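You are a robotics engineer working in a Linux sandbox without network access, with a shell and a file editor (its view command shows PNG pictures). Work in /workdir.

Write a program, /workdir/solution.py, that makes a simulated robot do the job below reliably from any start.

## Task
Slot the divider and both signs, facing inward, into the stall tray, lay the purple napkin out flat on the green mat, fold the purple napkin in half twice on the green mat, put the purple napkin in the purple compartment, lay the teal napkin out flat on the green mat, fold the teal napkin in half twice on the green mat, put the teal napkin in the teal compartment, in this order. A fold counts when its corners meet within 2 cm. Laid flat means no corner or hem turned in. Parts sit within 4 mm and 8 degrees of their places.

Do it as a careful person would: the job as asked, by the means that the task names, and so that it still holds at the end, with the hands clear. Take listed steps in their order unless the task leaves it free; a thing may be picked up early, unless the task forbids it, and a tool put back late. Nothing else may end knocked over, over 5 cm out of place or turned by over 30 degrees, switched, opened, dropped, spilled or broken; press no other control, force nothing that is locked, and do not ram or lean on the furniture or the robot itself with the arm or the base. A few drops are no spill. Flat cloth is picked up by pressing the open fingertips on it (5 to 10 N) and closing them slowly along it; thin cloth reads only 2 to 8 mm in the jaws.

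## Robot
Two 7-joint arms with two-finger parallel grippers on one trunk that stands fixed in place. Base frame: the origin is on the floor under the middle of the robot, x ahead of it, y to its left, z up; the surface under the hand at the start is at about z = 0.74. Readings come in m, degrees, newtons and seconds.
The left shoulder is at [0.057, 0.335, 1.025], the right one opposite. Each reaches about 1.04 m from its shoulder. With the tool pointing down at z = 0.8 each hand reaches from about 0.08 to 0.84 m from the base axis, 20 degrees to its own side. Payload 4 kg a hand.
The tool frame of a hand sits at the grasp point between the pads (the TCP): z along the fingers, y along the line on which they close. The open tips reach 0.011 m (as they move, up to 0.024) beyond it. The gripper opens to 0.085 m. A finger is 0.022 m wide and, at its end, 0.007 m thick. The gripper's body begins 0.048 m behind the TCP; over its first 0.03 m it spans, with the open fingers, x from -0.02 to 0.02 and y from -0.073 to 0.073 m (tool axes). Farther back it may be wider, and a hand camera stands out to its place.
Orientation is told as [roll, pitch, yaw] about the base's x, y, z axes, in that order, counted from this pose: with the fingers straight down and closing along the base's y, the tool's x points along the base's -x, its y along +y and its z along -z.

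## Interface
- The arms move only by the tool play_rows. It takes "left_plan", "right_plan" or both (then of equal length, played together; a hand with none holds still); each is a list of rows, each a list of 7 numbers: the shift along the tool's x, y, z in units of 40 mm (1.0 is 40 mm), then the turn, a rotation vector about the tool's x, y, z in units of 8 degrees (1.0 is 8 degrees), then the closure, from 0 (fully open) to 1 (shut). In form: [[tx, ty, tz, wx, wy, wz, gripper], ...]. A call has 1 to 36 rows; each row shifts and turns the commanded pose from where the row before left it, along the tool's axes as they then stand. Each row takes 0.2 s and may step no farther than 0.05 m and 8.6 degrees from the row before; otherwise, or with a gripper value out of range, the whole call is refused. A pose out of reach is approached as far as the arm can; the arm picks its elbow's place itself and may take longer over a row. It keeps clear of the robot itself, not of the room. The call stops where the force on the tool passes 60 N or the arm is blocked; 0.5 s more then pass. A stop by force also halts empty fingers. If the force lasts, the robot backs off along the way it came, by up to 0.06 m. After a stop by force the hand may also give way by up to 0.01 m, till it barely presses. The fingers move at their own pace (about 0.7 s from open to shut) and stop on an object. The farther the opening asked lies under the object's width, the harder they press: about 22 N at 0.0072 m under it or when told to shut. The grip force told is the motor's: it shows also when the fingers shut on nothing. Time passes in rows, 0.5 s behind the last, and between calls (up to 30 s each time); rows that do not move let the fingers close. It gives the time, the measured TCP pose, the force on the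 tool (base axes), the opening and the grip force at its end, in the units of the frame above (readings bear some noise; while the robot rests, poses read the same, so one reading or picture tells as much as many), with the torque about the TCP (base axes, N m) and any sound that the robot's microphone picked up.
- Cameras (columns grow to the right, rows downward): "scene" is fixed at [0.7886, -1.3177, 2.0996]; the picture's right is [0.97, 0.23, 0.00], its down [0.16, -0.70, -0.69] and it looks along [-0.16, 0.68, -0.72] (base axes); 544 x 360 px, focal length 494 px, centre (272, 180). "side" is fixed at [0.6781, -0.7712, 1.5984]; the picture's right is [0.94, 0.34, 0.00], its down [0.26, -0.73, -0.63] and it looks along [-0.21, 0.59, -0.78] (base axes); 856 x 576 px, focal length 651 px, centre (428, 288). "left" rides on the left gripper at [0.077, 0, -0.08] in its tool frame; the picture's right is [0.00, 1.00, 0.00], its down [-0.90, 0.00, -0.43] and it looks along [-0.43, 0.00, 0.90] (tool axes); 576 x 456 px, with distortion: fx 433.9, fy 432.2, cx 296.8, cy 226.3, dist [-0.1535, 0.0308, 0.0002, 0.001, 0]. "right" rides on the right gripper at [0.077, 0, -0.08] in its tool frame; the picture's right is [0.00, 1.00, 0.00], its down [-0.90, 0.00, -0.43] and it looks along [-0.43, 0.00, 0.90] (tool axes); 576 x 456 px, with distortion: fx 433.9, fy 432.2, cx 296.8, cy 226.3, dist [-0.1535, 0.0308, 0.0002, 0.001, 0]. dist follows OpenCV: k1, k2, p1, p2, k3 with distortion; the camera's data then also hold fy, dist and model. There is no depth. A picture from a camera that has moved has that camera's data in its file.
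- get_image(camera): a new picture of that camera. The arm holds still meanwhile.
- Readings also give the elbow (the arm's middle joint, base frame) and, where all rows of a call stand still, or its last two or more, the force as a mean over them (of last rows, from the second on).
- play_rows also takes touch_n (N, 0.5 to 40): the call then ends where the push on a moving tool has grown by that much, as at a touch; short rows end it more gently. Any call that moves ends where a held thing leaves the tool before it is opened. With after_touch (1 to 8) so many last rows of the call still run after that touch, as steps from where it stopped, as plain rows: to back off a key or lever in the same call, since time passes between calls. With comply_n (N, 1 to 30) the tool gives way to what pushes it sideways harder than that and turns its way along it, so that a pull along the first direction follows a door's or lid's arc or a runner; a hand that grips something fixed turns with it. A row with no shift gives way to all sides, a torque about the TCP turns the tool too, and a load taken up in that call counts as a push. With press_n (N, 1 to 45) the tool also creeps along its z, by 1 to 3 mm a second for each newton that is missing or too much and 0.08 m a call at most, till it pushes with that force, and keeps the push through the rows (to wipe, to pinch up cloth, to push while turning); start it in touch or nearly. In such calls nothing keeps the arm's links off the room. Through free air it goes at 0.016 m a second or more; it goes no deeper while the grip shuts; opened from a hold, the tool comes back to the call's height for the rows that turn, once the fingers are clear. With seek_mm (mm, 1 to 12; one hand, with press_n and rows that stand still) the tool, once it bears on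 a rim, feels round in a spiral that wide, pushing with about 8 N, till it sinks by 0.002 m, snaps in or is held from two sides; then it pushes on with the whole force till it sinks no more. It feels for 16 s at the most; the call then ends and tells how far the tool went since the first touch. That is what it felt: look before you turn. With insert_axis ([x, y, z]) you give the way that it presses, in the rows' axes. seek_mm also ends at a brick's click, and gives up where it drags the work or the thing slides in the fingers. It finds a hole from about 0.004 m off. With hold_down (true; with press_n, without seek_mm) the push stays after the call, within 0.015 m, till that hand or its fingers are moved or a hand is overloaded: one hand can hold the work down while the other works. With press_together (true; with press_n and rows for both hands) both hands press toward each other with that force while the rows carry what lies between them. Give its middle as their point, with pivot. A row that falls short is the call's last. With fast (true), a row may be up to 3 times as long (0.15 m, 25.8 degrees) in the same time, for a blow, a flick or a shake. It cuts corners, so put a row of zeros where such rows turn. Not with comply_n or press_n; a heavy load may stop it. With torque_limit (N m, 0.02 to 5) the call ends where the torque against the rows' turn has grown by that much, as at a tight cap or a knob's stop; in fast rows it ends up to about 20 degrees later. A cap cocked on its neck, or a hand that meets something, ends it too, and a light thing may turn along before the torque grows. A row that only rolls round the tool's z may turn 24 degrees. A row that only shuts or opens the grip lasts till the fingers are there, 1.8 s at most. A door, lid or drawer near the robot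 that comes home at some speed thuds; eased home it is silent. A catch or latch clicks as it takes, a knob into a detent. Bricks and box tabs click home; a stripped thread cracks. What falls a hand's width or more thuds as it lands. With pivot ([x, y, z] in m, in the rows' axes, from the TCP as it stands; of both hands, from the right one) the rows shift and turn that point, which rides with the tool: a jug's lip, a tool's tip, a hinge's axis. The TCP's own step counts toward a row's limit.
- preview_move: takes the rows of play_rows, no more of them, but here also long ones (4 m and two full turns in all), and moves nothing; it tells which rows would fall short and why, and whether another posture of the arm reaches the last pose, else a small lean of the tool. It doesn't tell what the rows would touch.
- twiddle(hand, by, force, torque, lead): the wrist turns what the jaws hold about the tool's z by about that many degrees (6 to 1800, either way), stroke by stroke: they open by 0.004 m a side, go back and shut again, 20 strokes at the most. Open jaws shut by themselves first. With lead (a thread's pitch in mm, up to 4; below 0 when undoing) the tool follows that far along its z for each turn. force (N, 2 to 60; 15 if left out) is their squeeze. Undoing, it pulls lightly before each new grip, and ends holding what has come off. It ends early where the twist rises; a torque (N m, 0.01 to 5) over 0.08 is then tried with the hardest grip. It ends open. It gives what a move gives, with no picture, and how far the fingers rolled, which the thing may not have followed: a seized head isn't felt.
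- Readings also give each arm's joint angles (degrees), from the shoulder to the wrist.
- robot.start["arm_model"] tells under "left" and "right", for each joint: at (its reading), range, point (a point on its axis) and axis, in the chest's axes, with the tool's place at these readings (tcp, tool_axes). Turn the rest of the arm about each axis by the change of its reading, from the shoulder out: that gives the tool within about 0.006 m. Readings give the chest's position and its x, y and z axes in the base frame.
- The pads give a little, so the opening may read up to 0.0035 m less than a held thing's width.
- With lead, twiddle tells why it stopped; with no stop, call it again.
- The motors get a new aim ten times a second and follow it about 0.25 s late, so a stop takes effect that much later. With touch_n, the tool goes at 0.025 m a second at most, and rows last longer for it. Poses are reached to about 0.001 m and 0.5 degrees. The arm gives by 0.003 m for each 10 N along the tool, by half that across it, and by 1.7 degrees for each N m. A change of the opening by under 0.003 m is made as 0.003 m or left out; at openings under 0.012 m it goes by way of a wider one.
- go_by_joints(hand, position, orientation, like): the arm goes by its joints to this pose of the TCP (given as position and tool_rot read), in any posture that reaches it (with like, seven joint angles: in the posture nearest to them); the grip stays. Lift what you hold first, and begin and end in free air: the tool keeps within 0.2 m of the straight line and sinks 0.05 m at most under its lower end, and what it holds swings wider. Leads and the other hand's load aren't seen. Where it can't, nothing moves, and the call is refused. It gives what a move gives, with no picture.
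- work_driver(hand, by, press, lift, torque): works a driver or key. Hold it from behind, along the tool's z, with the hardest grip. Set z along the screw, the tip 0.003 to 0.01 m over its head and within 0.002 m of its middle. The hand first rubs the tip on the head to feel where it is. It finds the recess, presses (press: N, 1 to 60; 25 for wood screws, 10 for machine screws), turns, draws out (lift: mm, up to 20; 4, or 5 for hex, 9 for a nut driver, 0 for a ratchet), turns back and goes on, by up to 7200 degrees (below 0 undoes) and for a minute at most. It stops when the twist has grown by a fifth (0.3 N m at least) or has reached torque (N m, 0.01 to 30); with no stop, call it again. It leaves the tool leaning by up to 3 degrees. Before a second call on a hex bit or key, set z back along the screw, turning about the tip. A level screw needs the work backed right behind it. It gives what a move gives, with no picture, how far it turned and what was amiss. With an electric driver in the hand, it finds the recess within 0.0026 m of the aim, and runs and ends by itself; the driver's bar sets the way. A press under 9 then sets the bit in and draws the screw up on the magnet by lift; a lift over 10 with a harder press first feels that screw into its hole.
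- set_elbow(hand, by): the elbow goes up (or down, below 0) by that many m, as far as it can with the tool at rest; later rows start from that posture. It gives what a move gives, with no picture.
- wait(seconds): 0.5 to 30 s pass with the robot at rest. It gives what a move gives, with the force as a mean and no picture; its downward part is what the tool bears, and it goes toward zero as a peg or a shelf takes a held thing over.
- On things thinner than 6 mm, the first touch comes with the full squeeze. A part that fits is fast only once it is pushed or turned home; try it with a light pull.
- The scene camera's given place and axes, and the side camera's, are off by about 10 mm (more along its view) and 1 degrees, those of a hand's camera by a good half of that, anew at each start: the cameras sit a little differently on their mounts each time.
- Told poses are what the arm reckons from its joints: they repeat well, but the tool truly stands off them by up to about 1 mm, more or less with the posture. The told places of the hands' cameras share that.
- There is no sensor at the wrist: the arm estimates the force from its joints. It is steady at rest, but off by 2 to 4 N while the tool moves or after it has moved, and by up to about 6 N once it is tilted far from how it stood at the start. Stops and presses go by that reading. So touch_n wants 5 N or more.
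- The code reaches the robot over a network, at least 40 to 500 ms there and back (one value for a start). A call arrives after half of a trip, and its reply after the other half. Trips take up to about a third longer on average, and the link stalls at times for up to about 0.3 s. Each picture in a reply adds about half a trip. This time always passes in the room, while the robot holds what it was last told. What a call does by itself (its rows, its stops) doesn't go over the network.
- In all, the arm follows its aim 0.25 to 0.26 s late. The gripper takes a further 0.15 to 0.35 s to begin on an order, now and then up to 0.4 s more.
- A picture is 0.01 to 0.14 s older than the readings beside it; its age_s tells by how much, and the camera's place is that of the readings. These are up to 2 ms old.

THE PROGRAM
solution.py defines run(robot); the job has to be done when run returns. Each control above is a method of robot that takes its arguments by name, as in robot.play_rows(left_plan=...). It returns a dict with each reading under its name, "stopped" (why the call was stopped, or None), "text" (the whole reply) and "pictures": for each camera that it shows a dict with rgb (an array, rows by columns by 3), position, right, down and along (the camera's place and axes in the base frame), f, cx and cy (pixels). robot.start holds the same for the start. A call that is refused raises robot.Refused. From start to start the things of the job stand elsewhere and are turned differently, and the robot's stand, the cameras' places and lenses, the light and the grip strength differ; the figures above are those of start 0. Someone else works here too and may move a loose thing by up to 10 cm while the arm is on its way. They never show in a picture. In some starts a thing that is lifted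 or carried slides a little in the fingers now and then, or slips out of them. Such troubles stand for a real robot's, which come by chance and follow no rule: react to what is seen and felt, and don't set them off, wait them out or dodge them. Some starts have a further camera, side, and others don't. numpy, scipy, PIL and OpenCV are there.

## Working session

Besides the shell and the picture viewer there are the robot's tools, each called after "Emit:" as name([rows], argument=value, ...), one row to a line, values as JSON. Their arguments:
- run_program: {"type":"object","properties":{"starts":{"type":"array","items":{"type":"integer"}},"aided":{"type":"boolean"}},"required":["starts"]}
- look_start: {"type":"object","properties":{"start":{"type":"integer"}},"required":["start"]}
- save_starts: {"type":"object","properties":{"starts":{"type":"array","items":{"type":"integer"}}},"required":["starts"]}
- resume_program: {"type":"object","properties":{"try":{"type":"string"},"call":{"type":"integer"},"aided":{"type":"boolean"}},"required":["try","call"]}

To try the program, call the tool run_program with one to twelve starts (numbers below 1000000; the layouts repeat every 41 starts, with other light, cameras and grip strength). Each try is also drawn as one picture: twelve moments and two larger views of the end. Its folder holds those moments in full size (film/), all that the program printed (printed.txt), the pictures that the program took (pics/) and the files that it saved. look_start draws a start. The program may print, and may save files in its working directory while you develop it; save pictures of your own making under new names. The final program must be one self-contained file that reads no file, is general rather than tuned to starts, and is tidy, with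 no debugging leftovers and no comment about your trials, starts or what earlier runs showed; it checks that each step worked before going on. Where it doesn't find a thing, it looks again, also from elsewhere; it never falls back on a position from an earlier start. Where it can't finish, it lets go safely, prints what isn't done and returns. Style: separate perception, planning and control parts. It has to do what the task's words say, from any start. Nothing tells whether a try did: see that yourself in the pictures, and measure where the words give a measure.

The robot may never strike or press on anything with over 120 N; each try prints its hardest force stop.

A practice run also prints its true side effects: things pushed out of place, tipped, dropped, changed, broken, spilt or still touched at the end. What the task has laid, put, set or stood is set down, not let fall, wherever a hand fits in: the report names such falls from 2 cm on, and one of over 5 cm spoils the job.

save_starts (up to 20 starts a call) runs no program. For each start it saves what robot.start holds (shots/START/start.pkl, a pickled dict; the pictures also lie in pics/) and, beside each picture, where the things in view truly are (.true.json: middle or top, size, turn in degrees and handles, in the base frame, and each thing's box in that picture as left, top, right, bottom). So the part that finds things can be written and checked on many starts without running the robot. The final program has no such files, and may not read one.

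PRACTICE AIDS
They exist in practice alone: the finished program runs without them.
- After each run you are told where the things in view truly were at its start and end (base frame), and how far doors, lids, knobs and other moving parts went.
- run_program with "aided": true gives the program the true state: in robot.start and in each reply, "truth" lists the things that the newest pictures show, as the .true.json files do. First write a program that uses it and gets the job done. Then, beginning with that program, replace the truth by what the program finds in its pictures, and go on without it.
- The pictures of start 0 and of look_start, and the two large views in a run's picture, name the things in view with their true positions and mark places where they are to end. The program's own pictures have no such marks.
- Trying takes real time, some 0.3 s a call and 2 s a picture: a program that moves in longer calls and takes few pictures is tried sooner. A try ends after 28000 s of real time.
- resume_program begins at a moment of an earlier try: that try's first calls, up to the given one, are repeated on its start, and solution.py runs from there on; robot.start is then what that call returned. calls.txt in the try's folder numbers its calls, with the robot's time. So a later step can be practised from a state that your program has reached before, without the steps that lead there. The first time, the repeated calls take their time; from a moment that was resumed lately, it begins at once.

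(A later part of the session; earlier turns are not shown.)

```bash
cd /workdir && cat src/d_control.py; cat vc.py vx.py v43.py
```

```text
# ======================================================================================
# Control
# ======================================================================================

ROWS_PER_CALL = 36
SHIFT_UNIT = 0.04
TURN_UNIT = 8.0
BUMP_FORCE = 25.0
EMPTY_WIDTH = 0.0008
LEAST_YAW = {"left": -30.0, "right": 30.0}


class FellShort(Trouble):
    """A hand has stopped short of its aim without running into anything."""


class Arms:
    """Moves the hands through poses and keeps the latest readings."""

    def __init__(self, robot):
        self.robot, self.readings = robot, robot.start
        self.openings = {hand: min(self.width(hand), FULL_OPENING) for hand in HANDS}

    def pose(self, hand):
        axes = Rotation.from_euler("xyz", self.readings[f"{hand}_tool_rot"], degrees=True).as_matrix() @ FINGERS_DOWN
        pose = Pose.from_axes(np.array(self.readings[f"{hand}_position"]), axes, self.openings[hand])
        return replace(pose, yaw=(pose.yaw - LEAST_YAW[hand]) % 360 + LEAST_YAW[hand])

    def width(self, hand):
        return self.readings[f"{hand}_grip_width"]

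    def force(self, hand):
        return float(np.linalg.norm(self.readings[f"{hand}_wrist_force"]))

    def holds(self, hand):
        return self.openings[hand] == 0.0 and self.width(hand) > EMPTY_WIDTH

    def reset_posture(self, hand, pose, outward=0.0):
        like = elbow_up_posture(hand, pose, outward)
        for _ in range(2):
            try:
                self.readings = self.robot.go_by_joints(
                    hand=hand, position=pose.point.tolist(), orientation=[0.0, 0.0, (pose.yaw + 180) % 360 - 180],
                    like=[float(angle) for angle in like])
            except self.robot.Refused:
                self.travel({hand: pose})
            if np.abs(np.array(self.readings[f"{hand}_joint angles"]) - like).max() < 45:
                return

    def move(self, paths, step=0.04, **options):
        """Take hands through their lists of poses, in step with each other. Tells whether a touch ended it."""
        hands = list(paths)
        steps = self._in_steps(paths, step)
        for _ in range(len(steps) // ROWS_PER_CALL + 4):
            self._play(hands, steps[:ROWS_PER_CALL], options)
            played = min(len(steps), ROWS_PER_CALL)
            if self.readings["stopped"]:
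                if "touch_n" in options or "seek_mm" in options:
                    return True
                if max(map(self.force, hands)) > BUMP_FORCE + options.get("press_n", 0):
                    raise Trouble("a hand has run into something")
                played = min(self._nearest_step(hands, steps[:played]) + 1, len(steps) - 1)
            if played == len(steps):
                break
            steps = self._in_steps(dict(zip(hands, zip(*steps[played:]))), step)
        for hand in hands:
            miss = self.pose(hand).point - paths[hand][-1].point
            if np.linalg.norm(miss[:2] if "press_n" in options else miss) > 0.015:
                raise FellShort(f"the {hand} hand does not get to where it is sent")
        return False

    def go(self, hand, *poses, **options):
        return self.move({hand: list(poses)}, **options)

    def travel(self, targets, height=TRAVEL_HEIGHT):
        """Go to poses by way of a height at which the fingers clear all that stands on the table."""
        paths = {}
        for hand, pose in targets.items():
            paths[hand] = [self.pose(hand).raised_to(height), pose.raised_to(height), pose]
        self.move(paths)

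    def stay(self, hands, rows=1, opening=None, **options):
        paths = {hand: [self.pose(hand).opened(self.openings[hand] if opening is None else opening)] * rows
                 for hand in hands}
        return self.move(paths, **options)

    def shift(self, hands, shift, **options):
        return self.move({hand: [self.pose(hand).moved(shift)] for hand in hands}, **options)

    def press_on_table(self, poses, force):
        """From a little above, set the fingertips down at these poses and press."""
        self.move({hand: [pose.moved(height * Z) for height in (0.03, 0.018, 0.008, 0.004)] for hand, pose in poses.items()})
        self.stay(poses, 5, press_n=force)

    def pinch(self, pinches):
        """Press the fingertips on cloth and close them along it; tells whether all hands then hold something."""
        force = max(pinch.force for pinch in pinches.values())
        self.press_on_table({hand: pinch.start for hand, pinch in pinches.items()}, force)
        self.move({hand: pinch.closing(self.pose(hand)) for hand, pinch in pinches.items()}, press_n=force)
        return all(map(self.holds, pinches))

    def set_down(self, hand):
        """Lower what the hand holds until it touches, let go of it and back away."""
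        self.shift([hand], (TABLE - self.pose(hand).tips[2]) * Z, step=0.005, touch_n=6)
        self.let_go(hand, 0.04)

    def shut(self, hand):
        self.stay([hand], opening=0.0)
        self.stay([hand], 2)

    def let_go(self, hand, room):
        """Open the fingers by this much and draw them back."""
        self.stay([hand], 1, opening=min(self.width(hand) + room, FULL_OPENING))
        self.stay([hand], 1)
        self.go(hand, self.pose(hand).backed(0.06), step=0.02)

    def leave_cloth(self, hands):
        """Take the fingertips off the cloth before they open, so that they do not draw it apart."""
        self.shift(hands, 0.003 * Z)
        self.move({hand: [self.pose(hand).opened(0.016).moved(height * Z) for height in (0, 0.04)] for hand in hands},
                  step=0.012)

    def drag(self, hand, end, force):
        """Slide the pressed fingertips over the table to this pose."""
        here = self.pose(hand)
        self.go(hand, *[here] * 3, end.moved(Z * (here.point[2] - end.point[2])), step=0.012, press_n=force)

    def _in_steps(self, paths, step):
        steps, before = [], [self.pose(hand) for hand in paths]
        for poses in zip(*paths.values()):
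            count = max(max(np.linalg.norm(b.point - a.point) / step,
                            (abs(b.yaw - a.yaw) + np.linalg.norm(b.lean - a.lean)) / TURN_UNIT)
                        for a, b in zip(before, poses))
            count = max(1, int(np.ceil(count - 0.01)))
            steps += [[a.toward(b, (i + 1) / count) for a, b in zip(before, poses)] for i in range(count)]
            before = poses
        return steps

    def _play(self, hands, steps, options):
        plans = {}
        for hand, poses in zip(hands, zip(*steps)):
            before, rows = self.pose(hand), []
            for pose in poses:
                shift = before.axes.T @ (pose.point - before.point) / SHIFT_UNIT
                turn = Rotation.from_matrix(before.axes.T @ pose.axes).as_rotvec(degrees=True) / TURN_UNIT
                rows.append([float(v) for v in (*shift, *turn, 1 - pose.opening / FULL_OPENING)])
                before = pose
            plans[f"{hand}_plan"] = rows
        self.readings = self.robot.play_rows(**plans, **options)
        self.openings.update((hand, pose.opening) for hand, pose in zip(hands, steps[-1]))

    def _nearest_step(self, hands, steps):
        """Where in its steps a call was cut short."""
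        gaps = [sum(np.linalg.norm(pose.point - self.pose(hand).point) + abs(pose.opening - self.width(hand))
                    + np.linalg.norm(pose.axes - self.pose(hand).axes) * 0.1
                    for hand, pose in zip(hands, poses)) for poses in steps]
        return int(np.argmin(gaps))


class Cameras:
    """Takes pictures and applies what has been learnt about each camera."""

    def __init__(self, robot):
        self.robot = robot
        self.fixed = [name for name in ("scene", "side") if name in robot.start["pictures"]]
        self.mounts, self.casts, self.loads = {}, {}, {}

    def picture(self, name):
        data = self.robot.get_image(camera=name)["pictures"][name]
        picture = Picture(data, self.mounts.get(name, np.zeros(6)), self.casts.get(name, np.zeros(3)))
        if name in HANDS:
            picture.hide_fingers()
        if name in self.loads:
            picture.hide(picture.from_tool(self.loads[name]))
        return picture
HELP=True
STARTS=[1,2,3,4,5,6,7,8,13,15,18,37]
def cloth_only():
    def fit(s,part):
        if s.bench.tray is None: s.bench.locate_tray('right')
    Fitter.fit=fit
def lenient():
    for fn in('_check_size','_gather_corners'):
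        def make(g):
            def w(s,*a,**k):
                try: g(s,*a,**k)
                except Trouble as e: log('  TROUBLE',e)
            return w
        setattr(Folder,fn,make(getattr(Folder,fn)))
def index(s): return STARTS.index(D.start)*2+(s.colour=='teal')
def before(fn,g,cls=Folder):
    o=getattr(cls,fn)
    def w(s,*a,**k): g(s,*a,**k); return o(s,*a,**k)
    setattr(cls,fn,w)
def snap(s,what,cam='right'):
    s.cameras.picture(cam); log('  snap',what,D.pic[:3],corners(s.colour))
def parts_only():
    for fn in('lay_out','fold_once','fold_twice','put_away'): setattr(Folder,fn,lambda s:None)
def drop_on_way(s,grip,share):
    """carry toward the seat, opening the fingers at this share of the way"""
    a=s.arms; h=grip.hand; tray=s.bench.tray; x,y,_=grip.part.seat
    top=grip.pose(tray,(0,0,CARRY_HEIGHT)).point[2]; end=grip.pose(tray,(x,y,TRAY_RIM+0.025))
    st=a._in_steps({h:[a.pose(h).raised_to(top),end.raised_to(top),end]},0.04); ps=[p[0] for p in st]
    k=int(round(share*(len(ps)-1))); ps=[p.opened(0.012 if i>=k-2 else 0.0) for i,p in enumerate(ps)]
    a.go(h,*ps); a.stay([h],2,opening=0.0); log('  DROP',grip.part.name,'%.2f'%share)
def hadamard24(seed):
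    q=23; chi=np.array([0]+[1 if pow(a,11,q)==1 else -1 for a in range(1,q)]); chi[0]=1
    H=np.array([np.roll(chi,i) for i in range(q)]+[-np.ones(q,int)])
    rng=np.random.default_rng(seed); H=H[:,rng.permutation(q)]
    a,b=rng.permutation(np.where(H[:,0]<0)[0]),rng.permutation(np.where(H[:,0]>0)[0])
    return H[np.c_[a,b].ravel()][:,1:]
V={}
def design(levels,seed):
    H=hadamard24(seed)
    def choose(s):
        V.update({k:v[int(h>0)] for (k,v),h in zip(levels.items(),H[index(s)])}); s.v=' '.join('%s=%s'%kv for kv in V.items())
    before('lay_out',choose)
def bend(stages,dyaw,roll,scale):
    return stages[:1]+[([Pose.tips_at(p.tips,p.yaw+dyaw,p.lean*scale+roll*X,p.opening) for p in ps],st) for ps,st in stages[1:]]
def turned(p,d):
    return replace(p,start=replace(p.start,yaw=p.start.yaw+d),pin=turn_about_z(d)@np.array(p.pin))
def variant(robot):
    global fold_path,stow_path,middle_pinches,crease_pinch,corner_pinch
    cloth_only(); lenient()
    design(dict(fy=(-5,0),fr=(3,10),fp=(0,1.2),sy=(-12,-4),sr=(0,10),sp=(0,5),sl=(12,25),sd=(34,40),si=(58,66)),2)
    fp,sp,mp,cp,kp=fold_path,stow_path,middle_pinches,crease_pinch,corner_pinch
    fold_path=lambda pinch,over,way,yaw,lean: fp(pinch,over,way,yaw,lean) if lean<30 else bend(fp(pinch,over,way,yaw,lean),V['fy'],V['fr'],1)
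    stow_path=lambda *a: bend(sp(*a),V['sy'],V['sr'],V['sl']/25)
    middle_pinches=lambda p:(mp(p)[0],turned(mp(p)[1],V['fp']))
    def crease_pinch(p):
        global STOW_DEPTH,STOW_INSET
        STOW_DEPTH=V['sd']/1000; STOW_INSET=V['si']/1000; return turned(cp(p),V['sp'])
    g=Folder._gather_corners
    Folder._gather_corners=lambda s,look,floor,neat,room=np.inf: None if floor==TABLE else g(s,look,floor,neat,room)
```

```bash
cd /workdir && cat src/z_dev.py; cat cl.py
```

```text
# ---------------- development hook ----------------
import os, pickle, traceback, inspect, time
np.set_printoptions(suppress=True, precision=1, linewidth=200)
print=lambda *a:log('PRINT',*[str(x)[:110] for x in a])
class D: r=None; last={}; truth=[]; n=0; start=0; pic=None; tag=''; seen={}
Dropped=Trouble
def log(*a):
    with open('log.txt','a') as f: f.write('[%3.0f] '%D.last.get('clock',0)+' '.join(str(x) for x in a)+'\n')
class Proxy:
    def __init__(s,r): s.r=r; s.start=r.start; s.Refused=r.Refused; D.last=r.start; s.note(r.start)
    def note(s,o):
        if 'clock' in o: D.last=o
        if o.get('truth'):
            for t in o['truth']: D.seen[t['name']]=[]
            for t in o['truth']: D.seen[t['name']].append(t)
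    def __getattr__(s,k):
        def f(**kw):
            o=getattr(s.r,k)(**kw); s.note(o); D.n+=1
            if k=='get_image':
                c=kw['camera']; who=[fr.function for fr in inspect.stack(0)[2:7]]; who=[w for w in who if w not in('w','f','g','locate','look','<genexpr>','<listcomp>')][0].strip('_')
                D.pic='%03d_%s_%s'%(D.n,c[0:2],who); d=dict(o['pictures'][c])
                pickle.dump((d,o.get('truth'),{x:D.last[x] for x in D.last if x not in('pictures','truth','text','arm_model')},D.bench.cameras.mounts.get(c),D.bench.cameras.casts.get(c),D.tag),open(D.pic+'.pkl','wb')); cv2.imwrite(D.pic+'.png',d['rgb'][...,::-1])
            elif o['stopped'] and 'changed by' not in o['stopped']: log('   stop',D.n,o['stopped'][:70])
            if 'out of reach' in o['text']: log('   REACH',D.n,[fr.function for fr in inspect.stack(0)[3:5]],o['text'][max(0,o['text'].find('out of reach')-60):][:200].replace('\n',' '))
            return o
        return f
def true(name,near=None):
    t=D.seen.get(name)
    if t: return t[0] if near is None else min(t,key=lambda t:np.linalg.norm(np.array(t['centre'][:2])-near[:2]))
def true_place(name):
    if name=='block':
        sg=[t for t in D.seen.get('stall sign',[]) if abs(t['foot_top_z'][0]-0.746)<0.002 and t['tilt']<5]
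        if not sg: return None
        t=max(sg,key=lambda t:t['centre'][1]); return Place(*t['centre'][:2],t['yaw']+90).shifted(0.022,-0.048)
    t=true(name)
    if not t: return None
    if 'napkin' in name:
        k=np.array(t['own_corners'])[:,:2]; d=k[3]-k[0]+k[2]-k[1]; return Place(*k.mean(0),np.degrees(np.arctan2(d[1],d[0])))
    return Place(*t.get('centre',t.get('top'))[:2],(t['yaw']+180)%180-90)
def perr(p,t): return None if p is None else 'n/a' if t is None else np.array([(p.x-t.x)*1000,(p.y-t.y)*1000,p.yaw-t.yaw])
def wrap(name,after,cls=None):
    g=getattr(cls,name) if cls else globals()[name]
    def w(*a,**k):
        r=g(*a,**k); o=after(r,*a,**k); return r if o is None else o[0]
    setattr(cls,name,w) if cls else globals().__setitem__(name,w)
def watch(fn,name,tol,quiet):
    def after(r,*a,**k):
        n=name or (k.get('colour') or [x for x in a if isinstance(x,str)][0])+' napkin'; t=true_place(n); e=perr(r,t)
        bad=r is None or (t is not None and np.hypot(*e[:2])>tol)
        if bad or not quiet: log('  ',fn,D.pic[:6],e,'BAD' if bad else '')
        if bad and HELP and t is not None and not quiet: return (t,)
    wrap(fn,after)
def corners(c):
    t=true(c+' napkin')
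    if not t: return ''
    k=np.array(t['own_corners']); Dm=np.linalg.norm(k[:,None]-k[None],axis=2)*1000; d=np.sort(Dm[np.triu_indices(4,1)])
    return ' '.join('(%d,%d,%d)'%(*((p[:2]-k[:,:2].mean(0))*1000),p[2]*1000-740) for p in k)+' top %d open %.2f'%(t['top_z']*1000-740,t['lies_open'])+' GAP %d'%(d[-1] if d[-1]<200 else d[1])
def hooks():
    watch('find_mat','green mat',60,1); watch('find_tray','stall tray',50,1); watch('find_block','block',50,1); watch('find_napkin',None,50,1)
    watch('fit_tray','stall tray',3,0); watch('fit_block','block',3,0); watch('fit_napkin',None,6,0)
    wrap('calibrate',lambda r,*a:log('cal',r and (r[0][:3]*1000,np.degrees(r[0][3:]),perr(r[1],true_place('green mat')))))
    for fn in('sign_offset','divider_rise',):
        wrap(fn,lambda r,*a,fn=fn:(log('  ',fn,D.pic[:6],None if r is None else np.round(r*1000,1)),None)[1])
    for fn in('still_there','packet_unmoved','lies_flat'):
        wrap(fn,lambda r,*a,fn=fn:None if r else log('  ',fn,D.pic[:6],'NO'))
    wrap('midline_point',lambda r,p,c,n,y:log('   mid',true_place(c+' napkin') and np.round(true_place(c+' napkin').to_own(r)[0]*1000,1)))
    wrap('_lower',lambda r,s,g,foot,*a,**k:log('   lower to %.0f short %.1f'%(foot[2]*1000,r*1000),D.last[g.hand+'_wrist_force']),Fitter)
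    def held(r,s,g,foot,*a):
        t=true('plywood divider' if g.part is DIVIDER else 'stall sign',s.arms.pose(g.hand).point); T=true_place('stall tray')
        if t and T: log('   over',g.hand,g.lean,(T.to_own(np.array(t['centre']))-foot-Z*g.part.size[2]/2)*1000,'tilt',t['tilt'])
    wrap('_hover',held,Fitter)
    def seat(r,s,part):
        T=true_place('stall tray'); t=true('plywood divider' if part is DIVIDER else 'stall sign',s.bench.tray.at(*part.seat))
        if t and T: log('SEAT',part.name,(T.to_own(np.array(t['centre']))-part.seat-Z*part.size[2]/2)*1000,t['yaw'],t['tilt'])
    wrap('fit',seat,Fitter)
    def tp(part,near):
        return true('plywood divider' if part is DIVIDER else 'stall sign',near)
    def brief(t): return t and (np.array(t['centre'])*1000,'yaw',t['yaw'],'tilt',t['tilt'],t['foot_top_z'])
    wrap('part_on_mat',lambda r,p,part,a:log('   on mat',D.pic[:3],r and (np.array([r[0].x*1000,r[0].y*1000,r[0].yaw]),r[1]),brief(tp(part,(r[0] if r else a).at()))))
    wrap('_close_on',lambda r,s,h,pose,w:log('   close',h,r,'w %.1f of %.1f'%(s.arms.width(h)*1000,w*1000),'lean',pose.lean,'tips z %.1f'%(s.arms.pose(h).tips[2]*1000-740)),Salvage)
    def found(r,s):
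        ts=[t for t in D.seen.get('plywood divider' if s.part is DIVIDER else 'stall sign',[])]
        log('  FOUND',D.pic[:3],r and (r.middle*1000,'n',r.axes[:,0].round(2).tolist()),[brief(t) for t in ts if t['tilt']>3])
    wrap('find_fallen',lambda r,c,part:found(r,type('S',(),{'part':part})))
    def eo(r,p,part,place,side):
        t=tp(part,place.at()); log('   end_offset',D.pic[:3],'%.1f'%(r*1000),t and (place.to_own(np.array(t['centre']))-part.middle-TABLE*Z)*1000,t and t['tilt'])
    wrap('end_offset',eo)
    wrap('_next_remedy',lambda r,s,b:log('   remedy',s.tried,r.hand,*(('catch',round(r.width*1000),round(r.pose.opening*1000),round(r.pose.yaw),round(r.pose.tips[2]*1000-740)) if isinstance(r,Catch) else ('shove',r.pressed,r.start.tips*1000,(r.end.tips-r.start.tips)[:2]*1000))),Salvage)
    def fs(s,m): Exception.__init__(s,m); log('   SHORT',D.n,[fr.function for fr in inspect.stack(0)[2:6]],D.last['stopped'])
    FellShort.__init__=fs
    wrap('pinch',lambda r,s,h:log('   pinch',[s.width(x) for x in h]) if list(h.values())[0].gap==0 else log('   nudge %.0f z%.1f'%(list(h.values())[0].start.opening*1000,s.pose('right').tips[2]*1000-740)),Arms)
    for fn in('_look_on_mat','_look_in_tray'):
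        wrap(fn,lambda r,s,*a,fn=fn:log('  LOOK',fn[9:],D.pic[:3],corners(s.colour),'seen %.0f'%(s.packet.corner_spread()*1000)),Folder)
    for fn in('lay_out','fold_once','fold_twice','put_away'):
        def make(fn):
            g=getattr(Folder,fn)
            def w(s):
                D.tag=s.colour+' '+fn
                try: g(s)
                finally: log(fn.upper(),s.colour,getattr(s,'v',''))
            setattr(Folder,fn,w)
        make(fn)
    wrap('__init__',lambda r,s,robot:setattr(D,'bench',s),Bench)
_run=run
def run(robot):
    hooks(); t=time.time(); D.start=int(os.getcwd().split('start')[-1].split('_')[0])
    try: variant(robot); _run(Proxy(robot))
    except Exception: log(traceback.format_exc()[-900:])
    log('END real %.0f'%(time.time()-t))
import glob,re,sys,os
n=sys.argv[1] if len(sys.argv)>1 else sorted(os.listdir('runs'))[-1][:3]; full=len(sys.argv)>2
rows=[]
for r in sorted(glob.glob(f'runs/{n}_*')):
    cur=['']; txt=open(r+'/log.txt').read(); last=None; f1=True
    for l in txt.splitlines():
        l=re.sub(r'^\[ *\d+\] +','',l)
        if l.startswith('LAY_OUT'): cur=[' '.join(l.split()[2:])+' '+r[9:].replace('start','s')+l[8]]; rows.append(cur); f1=True
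        elif l.startswith('pinch'): cur.append('w'+','.join('%.1f'%(float(x)*1000) for x in re.findall(r'[\d.]+',l)))
        elif l.startswith('nudge') and not l.startswith('nudge 30'): cur.append('>'+l.split()[1]+(l.split()[2] if float(l.split()[2][1:])>9 else ''))
        elif l.startswith('FOLD_ONCE'): f1=False; cur.append('|')
        elif l.startswith('FOLD_TWICE'): cur.append('|')
        elif l.startswith(('LOOK','snap')):
            g=re.search(r'GAP (\d+)',l); g=int(g.group(1)) if g else -1; seen=l.split()[-1] if 'seen' in l else l.split()[1]
            if f1: cur.append('F1 %d'%g)
            elif (g,l.split()[1])!=last or cur[-1]!='|': cur.append('G%d[%s]'%(g,seen)+(''.join(re.findall(r'\([-\d,]+\)',l)) if g>20 or full else ''))
            last=(g,l.split()[1])
        elif l.startswith(('TROUBLE','packet_unm','REACH','stop')): cur.append('!'+l[:60])
    if 'Error' in txt: print(r,txt[-500:])
    p=open(r+'/printed.txt').read()[:90]
    if p.strip(): print(r,p)
for c in sorted(rows): print(' '.join(c))
```

```bash
cd /workdir && ls runs/043_start18* | head -80; tail -30 runs/043_start18*/log.txt; tail -14 runs/043_start18*/calls.txt | cut -c1-330
```

```text
001_sc_set_up.pkl
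001_sc_set_up.png
005_le_calibrate.pkl
005_le_calibrate.png
007_le_calibrate.pkl
007_le_calibrate.png
009_le_calibrate.pkl
009_le_calibrate.png
011_le_calibrate.pkl
011_le_calibrate.png
013_le_calibrate.pkl
013_le_calibrate.png
016_ri_calibrate.pkl
016_ri_calibrate.png
018_ri_calibrate.pkl
018_ri_calibrate.png
020_ri_calibrate.pkl
020_ri_calibrate.png
022_ri_calibrate.pkl
022_ri_calibrate.png
024_ri_calibrate.pkl
024_ri_calibrate.png
025_sc_leads.pkl
025_sc_leads.png
027_ri_locate_tray.pkl
027_ri_locate_tray.png
029_ri_locate_tray.pkl
029_ri_locate_tray.png
030_sc_leads.pkl
030_sc_leads.png
031_si_leads.pkl
031_si_leads.png
034_le_look_at_napkin.pkl
034_le_look_at_napkin.png
036_le_undisturbed.pkl
036_le_undisturbed.png
042_le_look_at_napkin.pkl
042_le_look_at_napkin.png
044_le_pinch_middle_line.pkl
044_le_pinch_middle_line.png
046_ri_pinch_middle_line.pkl
046_ri_pinch_middle_line.png
048_le_undisturbed.pkl
048_le_undisturbed.png
049_ri_undisturbed.pkl
049_ri_undisturbed.png
060_ri_look_on_mat.pkl
060_ri_look_on_mat.png
062_ri_pinch_packet.pkl
062_ri_pinch_packet.png
076_ri_look_on_mat.pkl
076_ri_look_on_mat.png
078_ri_locate_tray.pkl
078_ri_locate_tray.png
080_ri_look_on_mat.pkl
080_ri_look_on_mat.png
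082_ri_pinch_packet.pkl
082_ri_pinch_packet.png
091_ri_look_in_tray.pkl
091_ri_look_in_tray.png
092_sc_leads.pkl
092_sc_leads.png
095_le_look_at_napkin.pkl
095_le_look_at_napkin.png
097_le_undisturbed.pkl
097_le_undisturbed.png
103_le_look_at_napkin.pkl
103_le_look_at_napkin.png
105_le_undisturbed.pkl
105_le_undisturbed.png
111_le_look_at_napkin.pkl
111_le_look_at_napkin.png
113_le_pinch_middle_line.pkl
113_le_pinch_middle_line.png
115_ri_pinch_middle_line.pkl
115_ri_pinch_middle_line.png
117_le_undisturbed.pkl
117_le_undisturbed.png
118_ri_undisturbed.pkl
118_ri_undisturbed.png
[ 50] cal (array([0.1, 2.8, 8.7]), array([-0.4, -0.6,  0.3]), array([ 0.5, -0.7,  0.1]))
[ 58]    fit_tray 029_ri [ 0.7 -0.6  0.1] 
[ 58]    find_napkin 030_sc None BAD
[ 65]    fit_napkin 034_le [-0.  -0.3  0.1] 
[ 82]    fit_napkin 042_le [-0.4 -0.2  0.1] 
[ 82] LAY_OUT purple fy=-5 fr=10 fp=0 sy=-4 sr=0 sp=5 sl=12 sd=40 si=58
[ 85]    mid -0.9
[ 89]    mid 0.6
[101]    pinch [0.002, 0.0024]
[123]   LOOK mat 060 (3,140,1) (2,-139,1) (-1,-141,0) (-3,139,0) top 11 open 0.52 GAP 7 seen 8
[123] FOLD_ONCE purple fy=-5 fr=10 fp=0 sy=-4 sr=0 sp=5 sl=12 sd=40 si=58
[131]    nudge 30 z1.6
[146]    pinch [0.0024]
[163]   LOOK mat 076 (3,2,2) (2,-1,0) (-4,-1,1) (-1,0,1) top 15 open 0.25 GAP 7 seen 9
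[163] FOLD_TWICE purple fy=-5 fr=10 fp=0 sy=-4 sr=0 sp=5 sl=12 sd=40 si=58
[167]    fit_tray 078_ri [ 0.4 -0.9  0.1] 
[171]   LOOK mat 080 (3,2,2) (2,-1,0) (-4,-1,1) (-1,0,1) top 15 open 0.25 GAP 7 seen 9
[180]    pinch [0.002]
[195]   LOOK tray 091 (4,1,7) (0,-1,5) (-4,0,6) (1,1,6) top 31 open 0.21 GAP 9 seen 9
[195] PUT_AWAY purple fy=-5 fr=10 fp=0 sy=-4 sr=0 sp=5 sl=12 sd=40 si=58
[201]    fit_napkin 095_le [-0.1 -0.3 -0.1] 
[219]    fit_napkin 103_le [-0.8 -0.6 -0.1] 
[237]    fit_napkin 111_le [-0.8 -0.3 -0. ] 
[237] LAY_OUT teal fy=0 fr=3 fp=0 sy=-4 sr=10 sp=5 sl=12 sd=40 si=58
[239]    mid -0.5
[243]    mid 0.8
[255]    pinch [0.002, 0.0016]
[258] FOLD_ONCE teal fy=0 fr=3 fp=0 sy=-4 sr=10 sp=5 sl=12 sd=40 si=58
[258] PRINT Stopped: the teal napkin has slipped out of the fingers. Not done: fold the teal napkin in half; fold the teal
[277] END real 1056
116 245.2 s play_rows
117 245.3 s get_image
118 245.5 s get_image
119 247.0 s play_rows
120 248.6 s play_rows
121 255.4 s play_rows
122 258.3 s play_rows
123 265.1 s play_rows
124 266.6 s play_rows
125 267.5 s play_rows
126 268.7 s play_rows
127 269.5 s play_rows
128 272.9 s play_rows
129 276.9 s play_rows
```

```bash
cd /workdir && sed -n 1,330p src/b_see.py
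```

```text
# ======================================================================================
# Perception
# ======================================================================================

# Weights on log(R, G, B) that tell a surface from what lies around it.
GREENER = np.array([-1.0, 1.0, 0.0])
REDDER = np.array([1.0, 0.0, 0.0])
BLUER = np.array([-1.0, 0.0, 1.0])
MORE_PURPLE = np.array([0.0, -1.0, 1.0])
LESS_GREEN = np.array([1.0, -2.0, 1.0])
BRIGHTER = np.ones(3) / 3
DARK_LEVEL = 15.0


class Picture:
    """One picture with the camera's projection, corrected by the camera's true seat on its mount."""

    def __init__(self, data, mount=np.zeros(6), cast=np.zeros(3)):
        self.rgb = np.asarray(data["rgb"], np.float32)
        self.log = (np.log(self.rgb + DARK_LEVEL) - cast).astype(np.float32)
        self.told_place = np.array(data["position"], float)
        self.told_axes = np.array([data["right"], data["down"], data["along"]], float).T
        self.focal = np.array([data["f"], data.get("fy", data["f"])], float)
        self.centre = np.array([data["cx"], data["cy"]], float)
        self.distortion = np.array(data.get("dist", np.zeros(5)), float)
        self.clear = np.ones(self.rgb.shape[:2], np.uint8)
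        self.set_mount(mount)

    def set_mount(self, mount):
        self.place = self.told_place + self.told_axes @ mount[:3]
        self.axes = self.told_axes @ Rotation.from_rotvec(mount[3:]).as_matrix()

    def hide_fingers(self):
        """Leave out the dark shapes that reach in from the lower border of a hand's picture."""
        value = cv2.GaussianBlur(self.rgb, (0, 0), 1.5).max(axis=2)
        half = len(value) // 2
        dark = (value < 0.42 * np.median(value[:half])).astype(np.uint8)
        dark[:half] = 0
        dark = cv2.morphologyEx(dark, cv2.MORPH_OPEN, np.ones((7, 7), np.uint8))
        _, labels = cv2.connectedComponents(dark)
        fingers = np.isin(labels, labels[-1][labels[-1] > 0]).astype(np.uint8)
        self.clear = 1 - cv2.dilate(fingers, np.ones((45, 71), np.uint8))

    def hide(self, points, margin=15):
        """Leave out what a body with these corners covers."""
        hull = cv2.convexHull(self.project(points).astype(np.int32))
        cv2.fillConvexPoly(self.clear, hull, 0)
        cv2.polylines(self.clear, [hull], True, 0, 2 * margin)

    def from_tool(self, points):
        """Base-frame places of points that are given in the tool frame of this camera's hand."""
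        sin, cos = np.sin(np.radians(CAMERA_TILT)), np.cos(np.radians(CAMERA_TILT))
        camera_axes = np.array([[0, 1, 0], [-cos, 0, -sin], [-sin, 0, cos]]).T
        return (points - CAMERA_PLACE) @ camera_axes @ self.told_axes.T + self.told_place

    def project(self, points):
        seen = (points - self.place) @ self.axes
        depth = np.maximum(seen[..., 2], 1e-3)
        x, y = seen[..., 0] / depth, seen[..., 1] / depth
        r2 = np.minimum(x * x + y * y, 1.5)
        k1, k2, p1, p2, k3 = self.distortion
        gain = 1 + r2 * (k1 + r2 * (k2 + r2 * k3))
        bent = np.stack([x * gain + 2 * p1 * x * y + p2 * (r2 + 2 * x * x),
                         y * gain + p1 * (r2 + 2 * y * y) + 2 * p2 * x * y], axis=-1)
        return bent * self.focal + self.centre

    def read(self, pixels, with_fingers=False):
        """Log colours at a grid of pixels, and where they are to be trusted."""
        u, v = pixels[..., 0].astype(np.float32), pixels[..., 1].astype(np.float32)
        clear = np.ones_like(self.clear) if with_fingers else self.clear
        seen = cv2.remap(clear[:-1, :-1], u - 0.5, v - 0.5, cv2.INTER_NEAREST) > 0
        return cv2.remap(self.log, u, v, cv2.INTER_LINEAR, borderMode=cv2.BORDER_REPLICATE), seen


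class TopView:
    """A picture redrawn as a map of a level plane: rows run along the place's x, columns along its y."""

    def __init__(self, picture, place, size, cell, z=TABLE):
        self.place, self.cell = place, cell
        self.xs, self.ys = (np.arange(-round(s / 2 / cell), round(s / 2 / cell) + 1) * cell for s in size)
        x, y = np.meshgrid(self.xs, self.ys, indexing="ij")
        self.points = place.to_base(np.stack([x, y, np.full_like(x, z)], axis=-1))
        self.log, self.seen = picture.read(picture.project(self.points))

    def tints(self):
        """Green over red, blue over green, and brightness."""
        log = cv2.GaussianBlur(self.log, (0, 0), 1.0)
        return log @ GREENER, log @ MORE_PURPLE, log @ BRIGHTER

    def best_match(self, patches, yaws, rim=0.02):
        """Best place and its score (up to 1) for rectangles, each given as (mask, x offset, size)."""
        reach = max(abs(offset) + np.hypot(*size) / 2 for _, offset, size in patches) + 2 * rim
        steps = np.arange(-int(reach / self.cell), int(reach / self.cell) + 1) * self.cell
        grid = np.stack(np.meshgrid(steps, steps, indexing="ij"), axis=-1)
        best = (-np.inf, None)
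        for yaw in yaws:
            own = grid @ turn_about_z(yaw)[:2, :2]
            score = 0
            for mask, offset, size in patches:
                beyond = np.max(np.abs(own - [offset, 0]) - np.array(size) / 2, axis=-1)
                inside = np.clip(0.5 - beyond / self.cell, 0, 1)
                around = (beyond < rim) * (1 - inside)
                kernel = (inside / inside.sum() - 0.5 * around / around.sum()).astype(np.float32)
                field = np.where(self.seen, mask, 0.4).astype(np.float32)
                score = score + cv2.filter2D(field, -1, kernel, borderType=cv2.BORDER_CONSTANT) / len(patches)
            i, j = np.unravel_index(np.argmax(score), score.shape)
            if score[i, j] > best[0]:
                best = (float(score[i, j]), Place(*self.points[i, j, :2], self.place.yaw + yaw))
        return best[1], best[0]


@dataclass
class Marks:
    """Points on the edges or drawn lines of a thing, in its own frame."""
    points: np.ndarray
    along: np.ndarray
    outward: np.ndarray
    weights: np.ndarray

    @staticmethod
    def line(start, end, outward, weights, spacing=0.008):
        start, end = np.array(start, float), np.array(end, float)
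        length = np.linalg.norm(end - start)
        points = np.linspace(start, end, int(length / spacing) + 2)
        return Marks(points, *(np.tile(v, (len(points), 1)) for v in ((end - start) / length, outward, weights)))

    @staticmethod
    def outline(size, z, weights, x=0.0, margin=0.008, spacing=0.008):
        sides = []
        for outward, along, depth, length in ((X, Y, *size), (-X, Y, *size), (Y, X, *size[::-1]), (-Y, X, *size[::-1])):
            middle, half = np.array([x, 0, z]) + outward * depth / 2, along * (length / 2 - margin)
            sides.append(Marks.line(middle - half, middle + half, outward, weights, spacing))
        return Marks.join(sides)

    @staticmethod
    def join(parts):
        return Marks(*(np.concatenate([getattr(p, name) for p in parts])
                       for name in ("points", "along", "outward", "weights")))

    def only(self, keep):
        return Marks(self.points[keep], self.along[keep], self.outward[keep], self.weights[keep])


@dataclass
class Sighting:
    """Where marks were found in a picture, and the direction across them there."""
    picture: Picture
    marks: Marks
    pixels: np.ndarray
    across: np.ndarray
    scale: np.ndarray

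    def misfit(self, to_base):
        """Pixels by which the marks, so placed, lie outside of where they were found."""
        return np.sum((self.picture.project(to_base(self.marks.points)) - self.pixels) * self.across, axis=1)


def sight(picture, marks, to_base, reach, least=0.2, drawn=False, smear=3, with_fingers=False):
    """Search across each mark for the strongest colour step, or for a bright drawn line."""
    pixels = picture.project(to_base(marks.points))
    along = picture.project(to_base(marks.points + 0.001 * marks.along)) - pixels
    along /= np.linalg.norm(along, axis=1, keepdims=True) + 1e-9
    across = along[:, ::-1] * [1, -1]
    scale = np.sum((picture.project(to_base(marks.points + 0.001 * marks.outward)) - pixels) * across, axis=1) / 0.001
    across, scale = across * np.sign(scale)[:, None], np.abs(scale)
    height, width = picture.clear.shape
    keep = np.all((pixels > -40) & (pixels < [width + 40, height + 40]), axis=1) & (scale > 100)
    marks, pixels, along, across, scale = marks.only(keep), pixels[keep], along[keep], across[keep], scale[keep]
    if not keep.any():
        return Sighting(picture, marks, pixels, across, scale)

    flank = 8
    steps = np.arange(-int(2 * reach * scale.max()) - flank - 2, int(2 * reach * scale.max()) + flank + 3) * 0.5
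    line = pixels[:, None] + steps[None, :, None] * across[:, None]
    profile, seen = 0, True
    for shift in range(-smear, smear + 1):
        log, clear = picture.read(line + shift * along[:, None], with_fingers)
        profile, seen = profile + np.einsum("ijk,ik->ij", log, marks.weights) / (2 * smear + 1), seen & clear
    seen = cv2.erode(seen.astype(np.uint8), np.ones((1, 2 * flank + 1), np.uint8), borderValue=0) > 0
    seen &= np.abs(steps) <= reach * scale[:, None] + 0.5
    response = -gaussian_filter1d(profile, 2.0, axis=1, order=2 if drawn else 1, mode="nearest")
    peak = np.clip(np.argmax(np.where(seen, response, -np.inf), axis=1), flank, len(steps) - flank - 1)
    rows = np.arange(len(peak))
    before, top, after = (response[rows, peak + k] for k in (-1, 0, 1))
    inner, outer = profile[rows, peak - flank + 2], profile[rows, peak + flank - 2]
    contrast = profile[rows, peak] - np.maximum(inner, outer) if drawn else inner - outer
    found = seen[rows, peak] & (top >= before) & (top >= after) & (contrast > least)
    offset = steps[peak] + 0.25 * (before - after) / np.minimum(before - 2 * top + after, -1e-9)
    return Sighting(picture, marks.only(found), (pixels + offset[:, None] * across)[found], across[found], scale[found])


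def share_seen(picture, marks, place, reach):
    """The share of a thing's edges in view that show within reach of this place."""
    around = marks.points + marks.outward * np.array([-1, 1])[:, None, None] * (reach + 0.004)
    in_view = picture.read(picture.project(place.to_base(around)))[1].all(axis=0)
    return (len(sight(picture, marks.only(in_view), place.to_base, reach).scale) + 1) / (in_view.sum() + 1)


def still_there(picture, marks, place):
    return share_seen(picture, marks, place, 0.004) >= 0.4


def fit_place(picture, marks_at, guess, reaches, least=0.2):
    """Refine a place from edges. Gives it with the number of marks that bear it out both in x and in y."""
    place = guess
    for reach in reaches:
        marks = marks_at(place)
        found = sight(picture, marks, place.to_base, reach, least)
        start = np.array([place.x, place.y, place.yaw])

        def misfit(v):
            return np.r_[found.misfit(Place(*v).to_base), (v - start) * [30, 30, 0.05]]

        fit = least_squares(misfit, start, loss="cauchy", f_scale=max(0.7, 250 * reach), x_scale=[0.001, 0.001, 0.5])
        place = Place(*fit.x)
    agree = np.abs(found.marks.outward[np.abs(fit.fun[:-3]) < 0.001 * found.scale]).sum(axis=0)
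    return place, int(min(agree[:2]))


# ---- The mat, and the hand cameras' calibration on it --------------------------------

MAT_TINT = (0.34, -0.16)
MAT_EDGES = Marks.outline(MAT_SIZE, TABLE, BLUER)
MAT_LINES = Marks.join(
    [Marks.line([i * MAT_GRID, -0.175, TABLE], [i * MAT_GRID, 0.175, TABLE], X, BRIGHTER, 0.051) for i in range(-3, 4)]
    + [Marks.line([-0.125, j * MAT_GRID, TABLE], [0.125, j * MAT_GRID, TABLE], Y, BRIGHTER, 0.051) for j in range(-4, 5)])


def mat_mask(view):
    green, blue, _ = view.tints()
    return (green > 0.14) & (green < 0.55) & (blue < -0.02) & (blue < 0.1 - 0.4 * green)


def find_mat(picture, around, span):
    view = TopView(picture, around, span, 0.005)
    mat, score = view.best_match([(mat_mask(view), 0.0, MAT_SIZE)], np.arange(-20, 21, 2))
    return mat if score > 0.4 else None


def colour_cast(picture, mat):
    """What has to come off this camera's log colours for the mat to show its usual tint."""
    view = TopView(picture, mat, (0.24, 0.24), 0.004)
    green, blue, _ = (np.median(tint[view.seen]) for tint in view.tints())
    return np.array([MAT_TINT[0] - green, 0.0, blue - MAT_TINT[1]])


def finger_marks(opening):
    """The outline of both open fingertips, in the tool frame."""
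    tip, edge, lines = 0.0105, 0.0096, []
    for side in (-1, 1):
        pad = side * opening / 2
        lines += [Marks.line([edge, pad + side * 0.0025, tip], [edge, pad + side * 0.0045, tip], Z, -BRIGHTER, 0.0002),
                  Marks.line([-0.006, pad, tip], [0.006, pad, tip], -side * Y, -BRIGHTER, 0.002),
                  Marks.line([-edge, pad, tip - 0.02], [-edge, pad, tip - 0.005], -side * Y, -BRIGHTER, 0.002)]
    return Marks.join(lines)


def calibrate(turned, close, mat, opening):
    """A hand camera's seat on its mount, and the mat's place.

    `turned` are pictures of the mat between which only the wrist has turned; `close` shows
    the open fingers in front of the mat.
    """
    def mat_to_base(v):
        lean = Rotation.from_rotvec([v[9], v[10], 0]).as_matrix()
        return lambda points: Place(*v[6:9]).to_base((points - TABLE * Z) @ lean.T + TABLE * Z)

    prior = np.r_[np.zeros(6), mat.x, mat.y, mat.yaw, np.zeros(2)]
    doubt = np.array([0.01] * 3 + [0.02] * 3 + [1, 1, 100] + [0.001, 0.001])
    values = prior
    for reach in (0.045, 0.02, 0.008, 0.004, 0.003, 0.002):
        on_mat = [sight(p, MAT_EDGES, mat_to_base(values), reach, 0.35) for p in turned]
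        on_tool = []
        if reach < 0.005:
            on_mat += [sight(p, MAT_LINES, mat_to_base(values), reach, 0.025, drawn=True, smear=20) for p in turned]
        if reach < 0.01:
            on_tool = [sight(close, finger_marks(opening), close.from_tool, 0.004, 0.2, with_fingers=True)]

        def misfit(v):
            for picture in turned + [close]:
                picture.set_mount(v[:6])
            return np.concatenate([s.misfit(mat_to_base(v)) for s in on_mat]
                                  + [s.misfit(close.from_tool) for s in on_tool] + [(v - prior) / doubt])

        values = least_squares(misfit, values, loss="cauchy", f_scale=max(0.6, 150 * reach),
                               x_scale=np.minimum(doubt, [0.01] * 8 + [1] * 3)).x
    agree = np.abs(misfit(values)) < 1.0
    if agree.sum() < max(250, 0.7 * len(agree)):
        return None
    return values[:6], Place(*values[6:9])


# ---- The tray and the block ----------------------------------------------------------

FELT_WEIGHTS = {"purple": MORE_PURPLE, "teal": BLUER}


def find_tray(picture, around, span):
    view = TopView(picture, around, span, 0.005, TRAY_FLOOR)
    green, blue, _ = view.tints()
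    masks = {"purple": (blue > 0.12) & (green < 0), "teal": (green > 0.4) & (green + blue > 0.36)}
    tray, score = view.best_match([(masks[c], FELT_X[c], FELT_SIZE) for c in masks], np.arange(-30, 31, 3), rim=0.012)
    return tray if score > 0.4 else None


def felt_marks(picture, tray, divided):
    """The felts' outlines as this camera sees them: where a wall hides an edge, that wall's upper edge."""
    eye, parts = tray.to_own(picture.place), []
    near, far, side = TRAY_INSIDE
    for colour, x in FELT_X.items():
        marks = Marks.outline(FELT_SIZE, TRAY_FLOOR, FELT_WEIGHTS[colour], x, margin=0.012, spacing=0.005)
        walls = [(-X, -near, TRAY_RIM), (X, far, TRAY_RIM), (Y, side, TRAY_RIM), (-Y, side, TRAY_RIM)]
        if divided:
            inward = X * np.sign(DIVIDER.seat[0] - x)
            walls.append((inward, inward @ DIVIDER.seat - DIVIDER.size[0] / 2, DIVIDER.seat[2] + DIVIDER.size[2]))
        keep = np.ones(len(marks.points), bool)
        for outward, distance, top in walls:
            crossing = marks.points + (eye - marks.points) * ((top - marks.points[:, 2:]) / (eye[2] - marks.points[:, 2:]))
            hidden = crossing @ outward - distance
            behind = (hidden > 0) & (marks.outward @ outward > 0.5)
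            marks.points[behind] = (crossing - hidden[:, None] * outward)[behind]
            keep &= (hidden < -0.003) | (marks.outward @ outward > 0.5)
        parts.append(marks.only(keep))
    return Marks.join(parts)


def fit_tray(picture, guess, divided):
    tray, support = fit_place(picture, partial(felt_marks, picture, divided=divided), guess, (0.009, 0.004, 0.002), 0.35)
    return tray if support >= 12 else None
```

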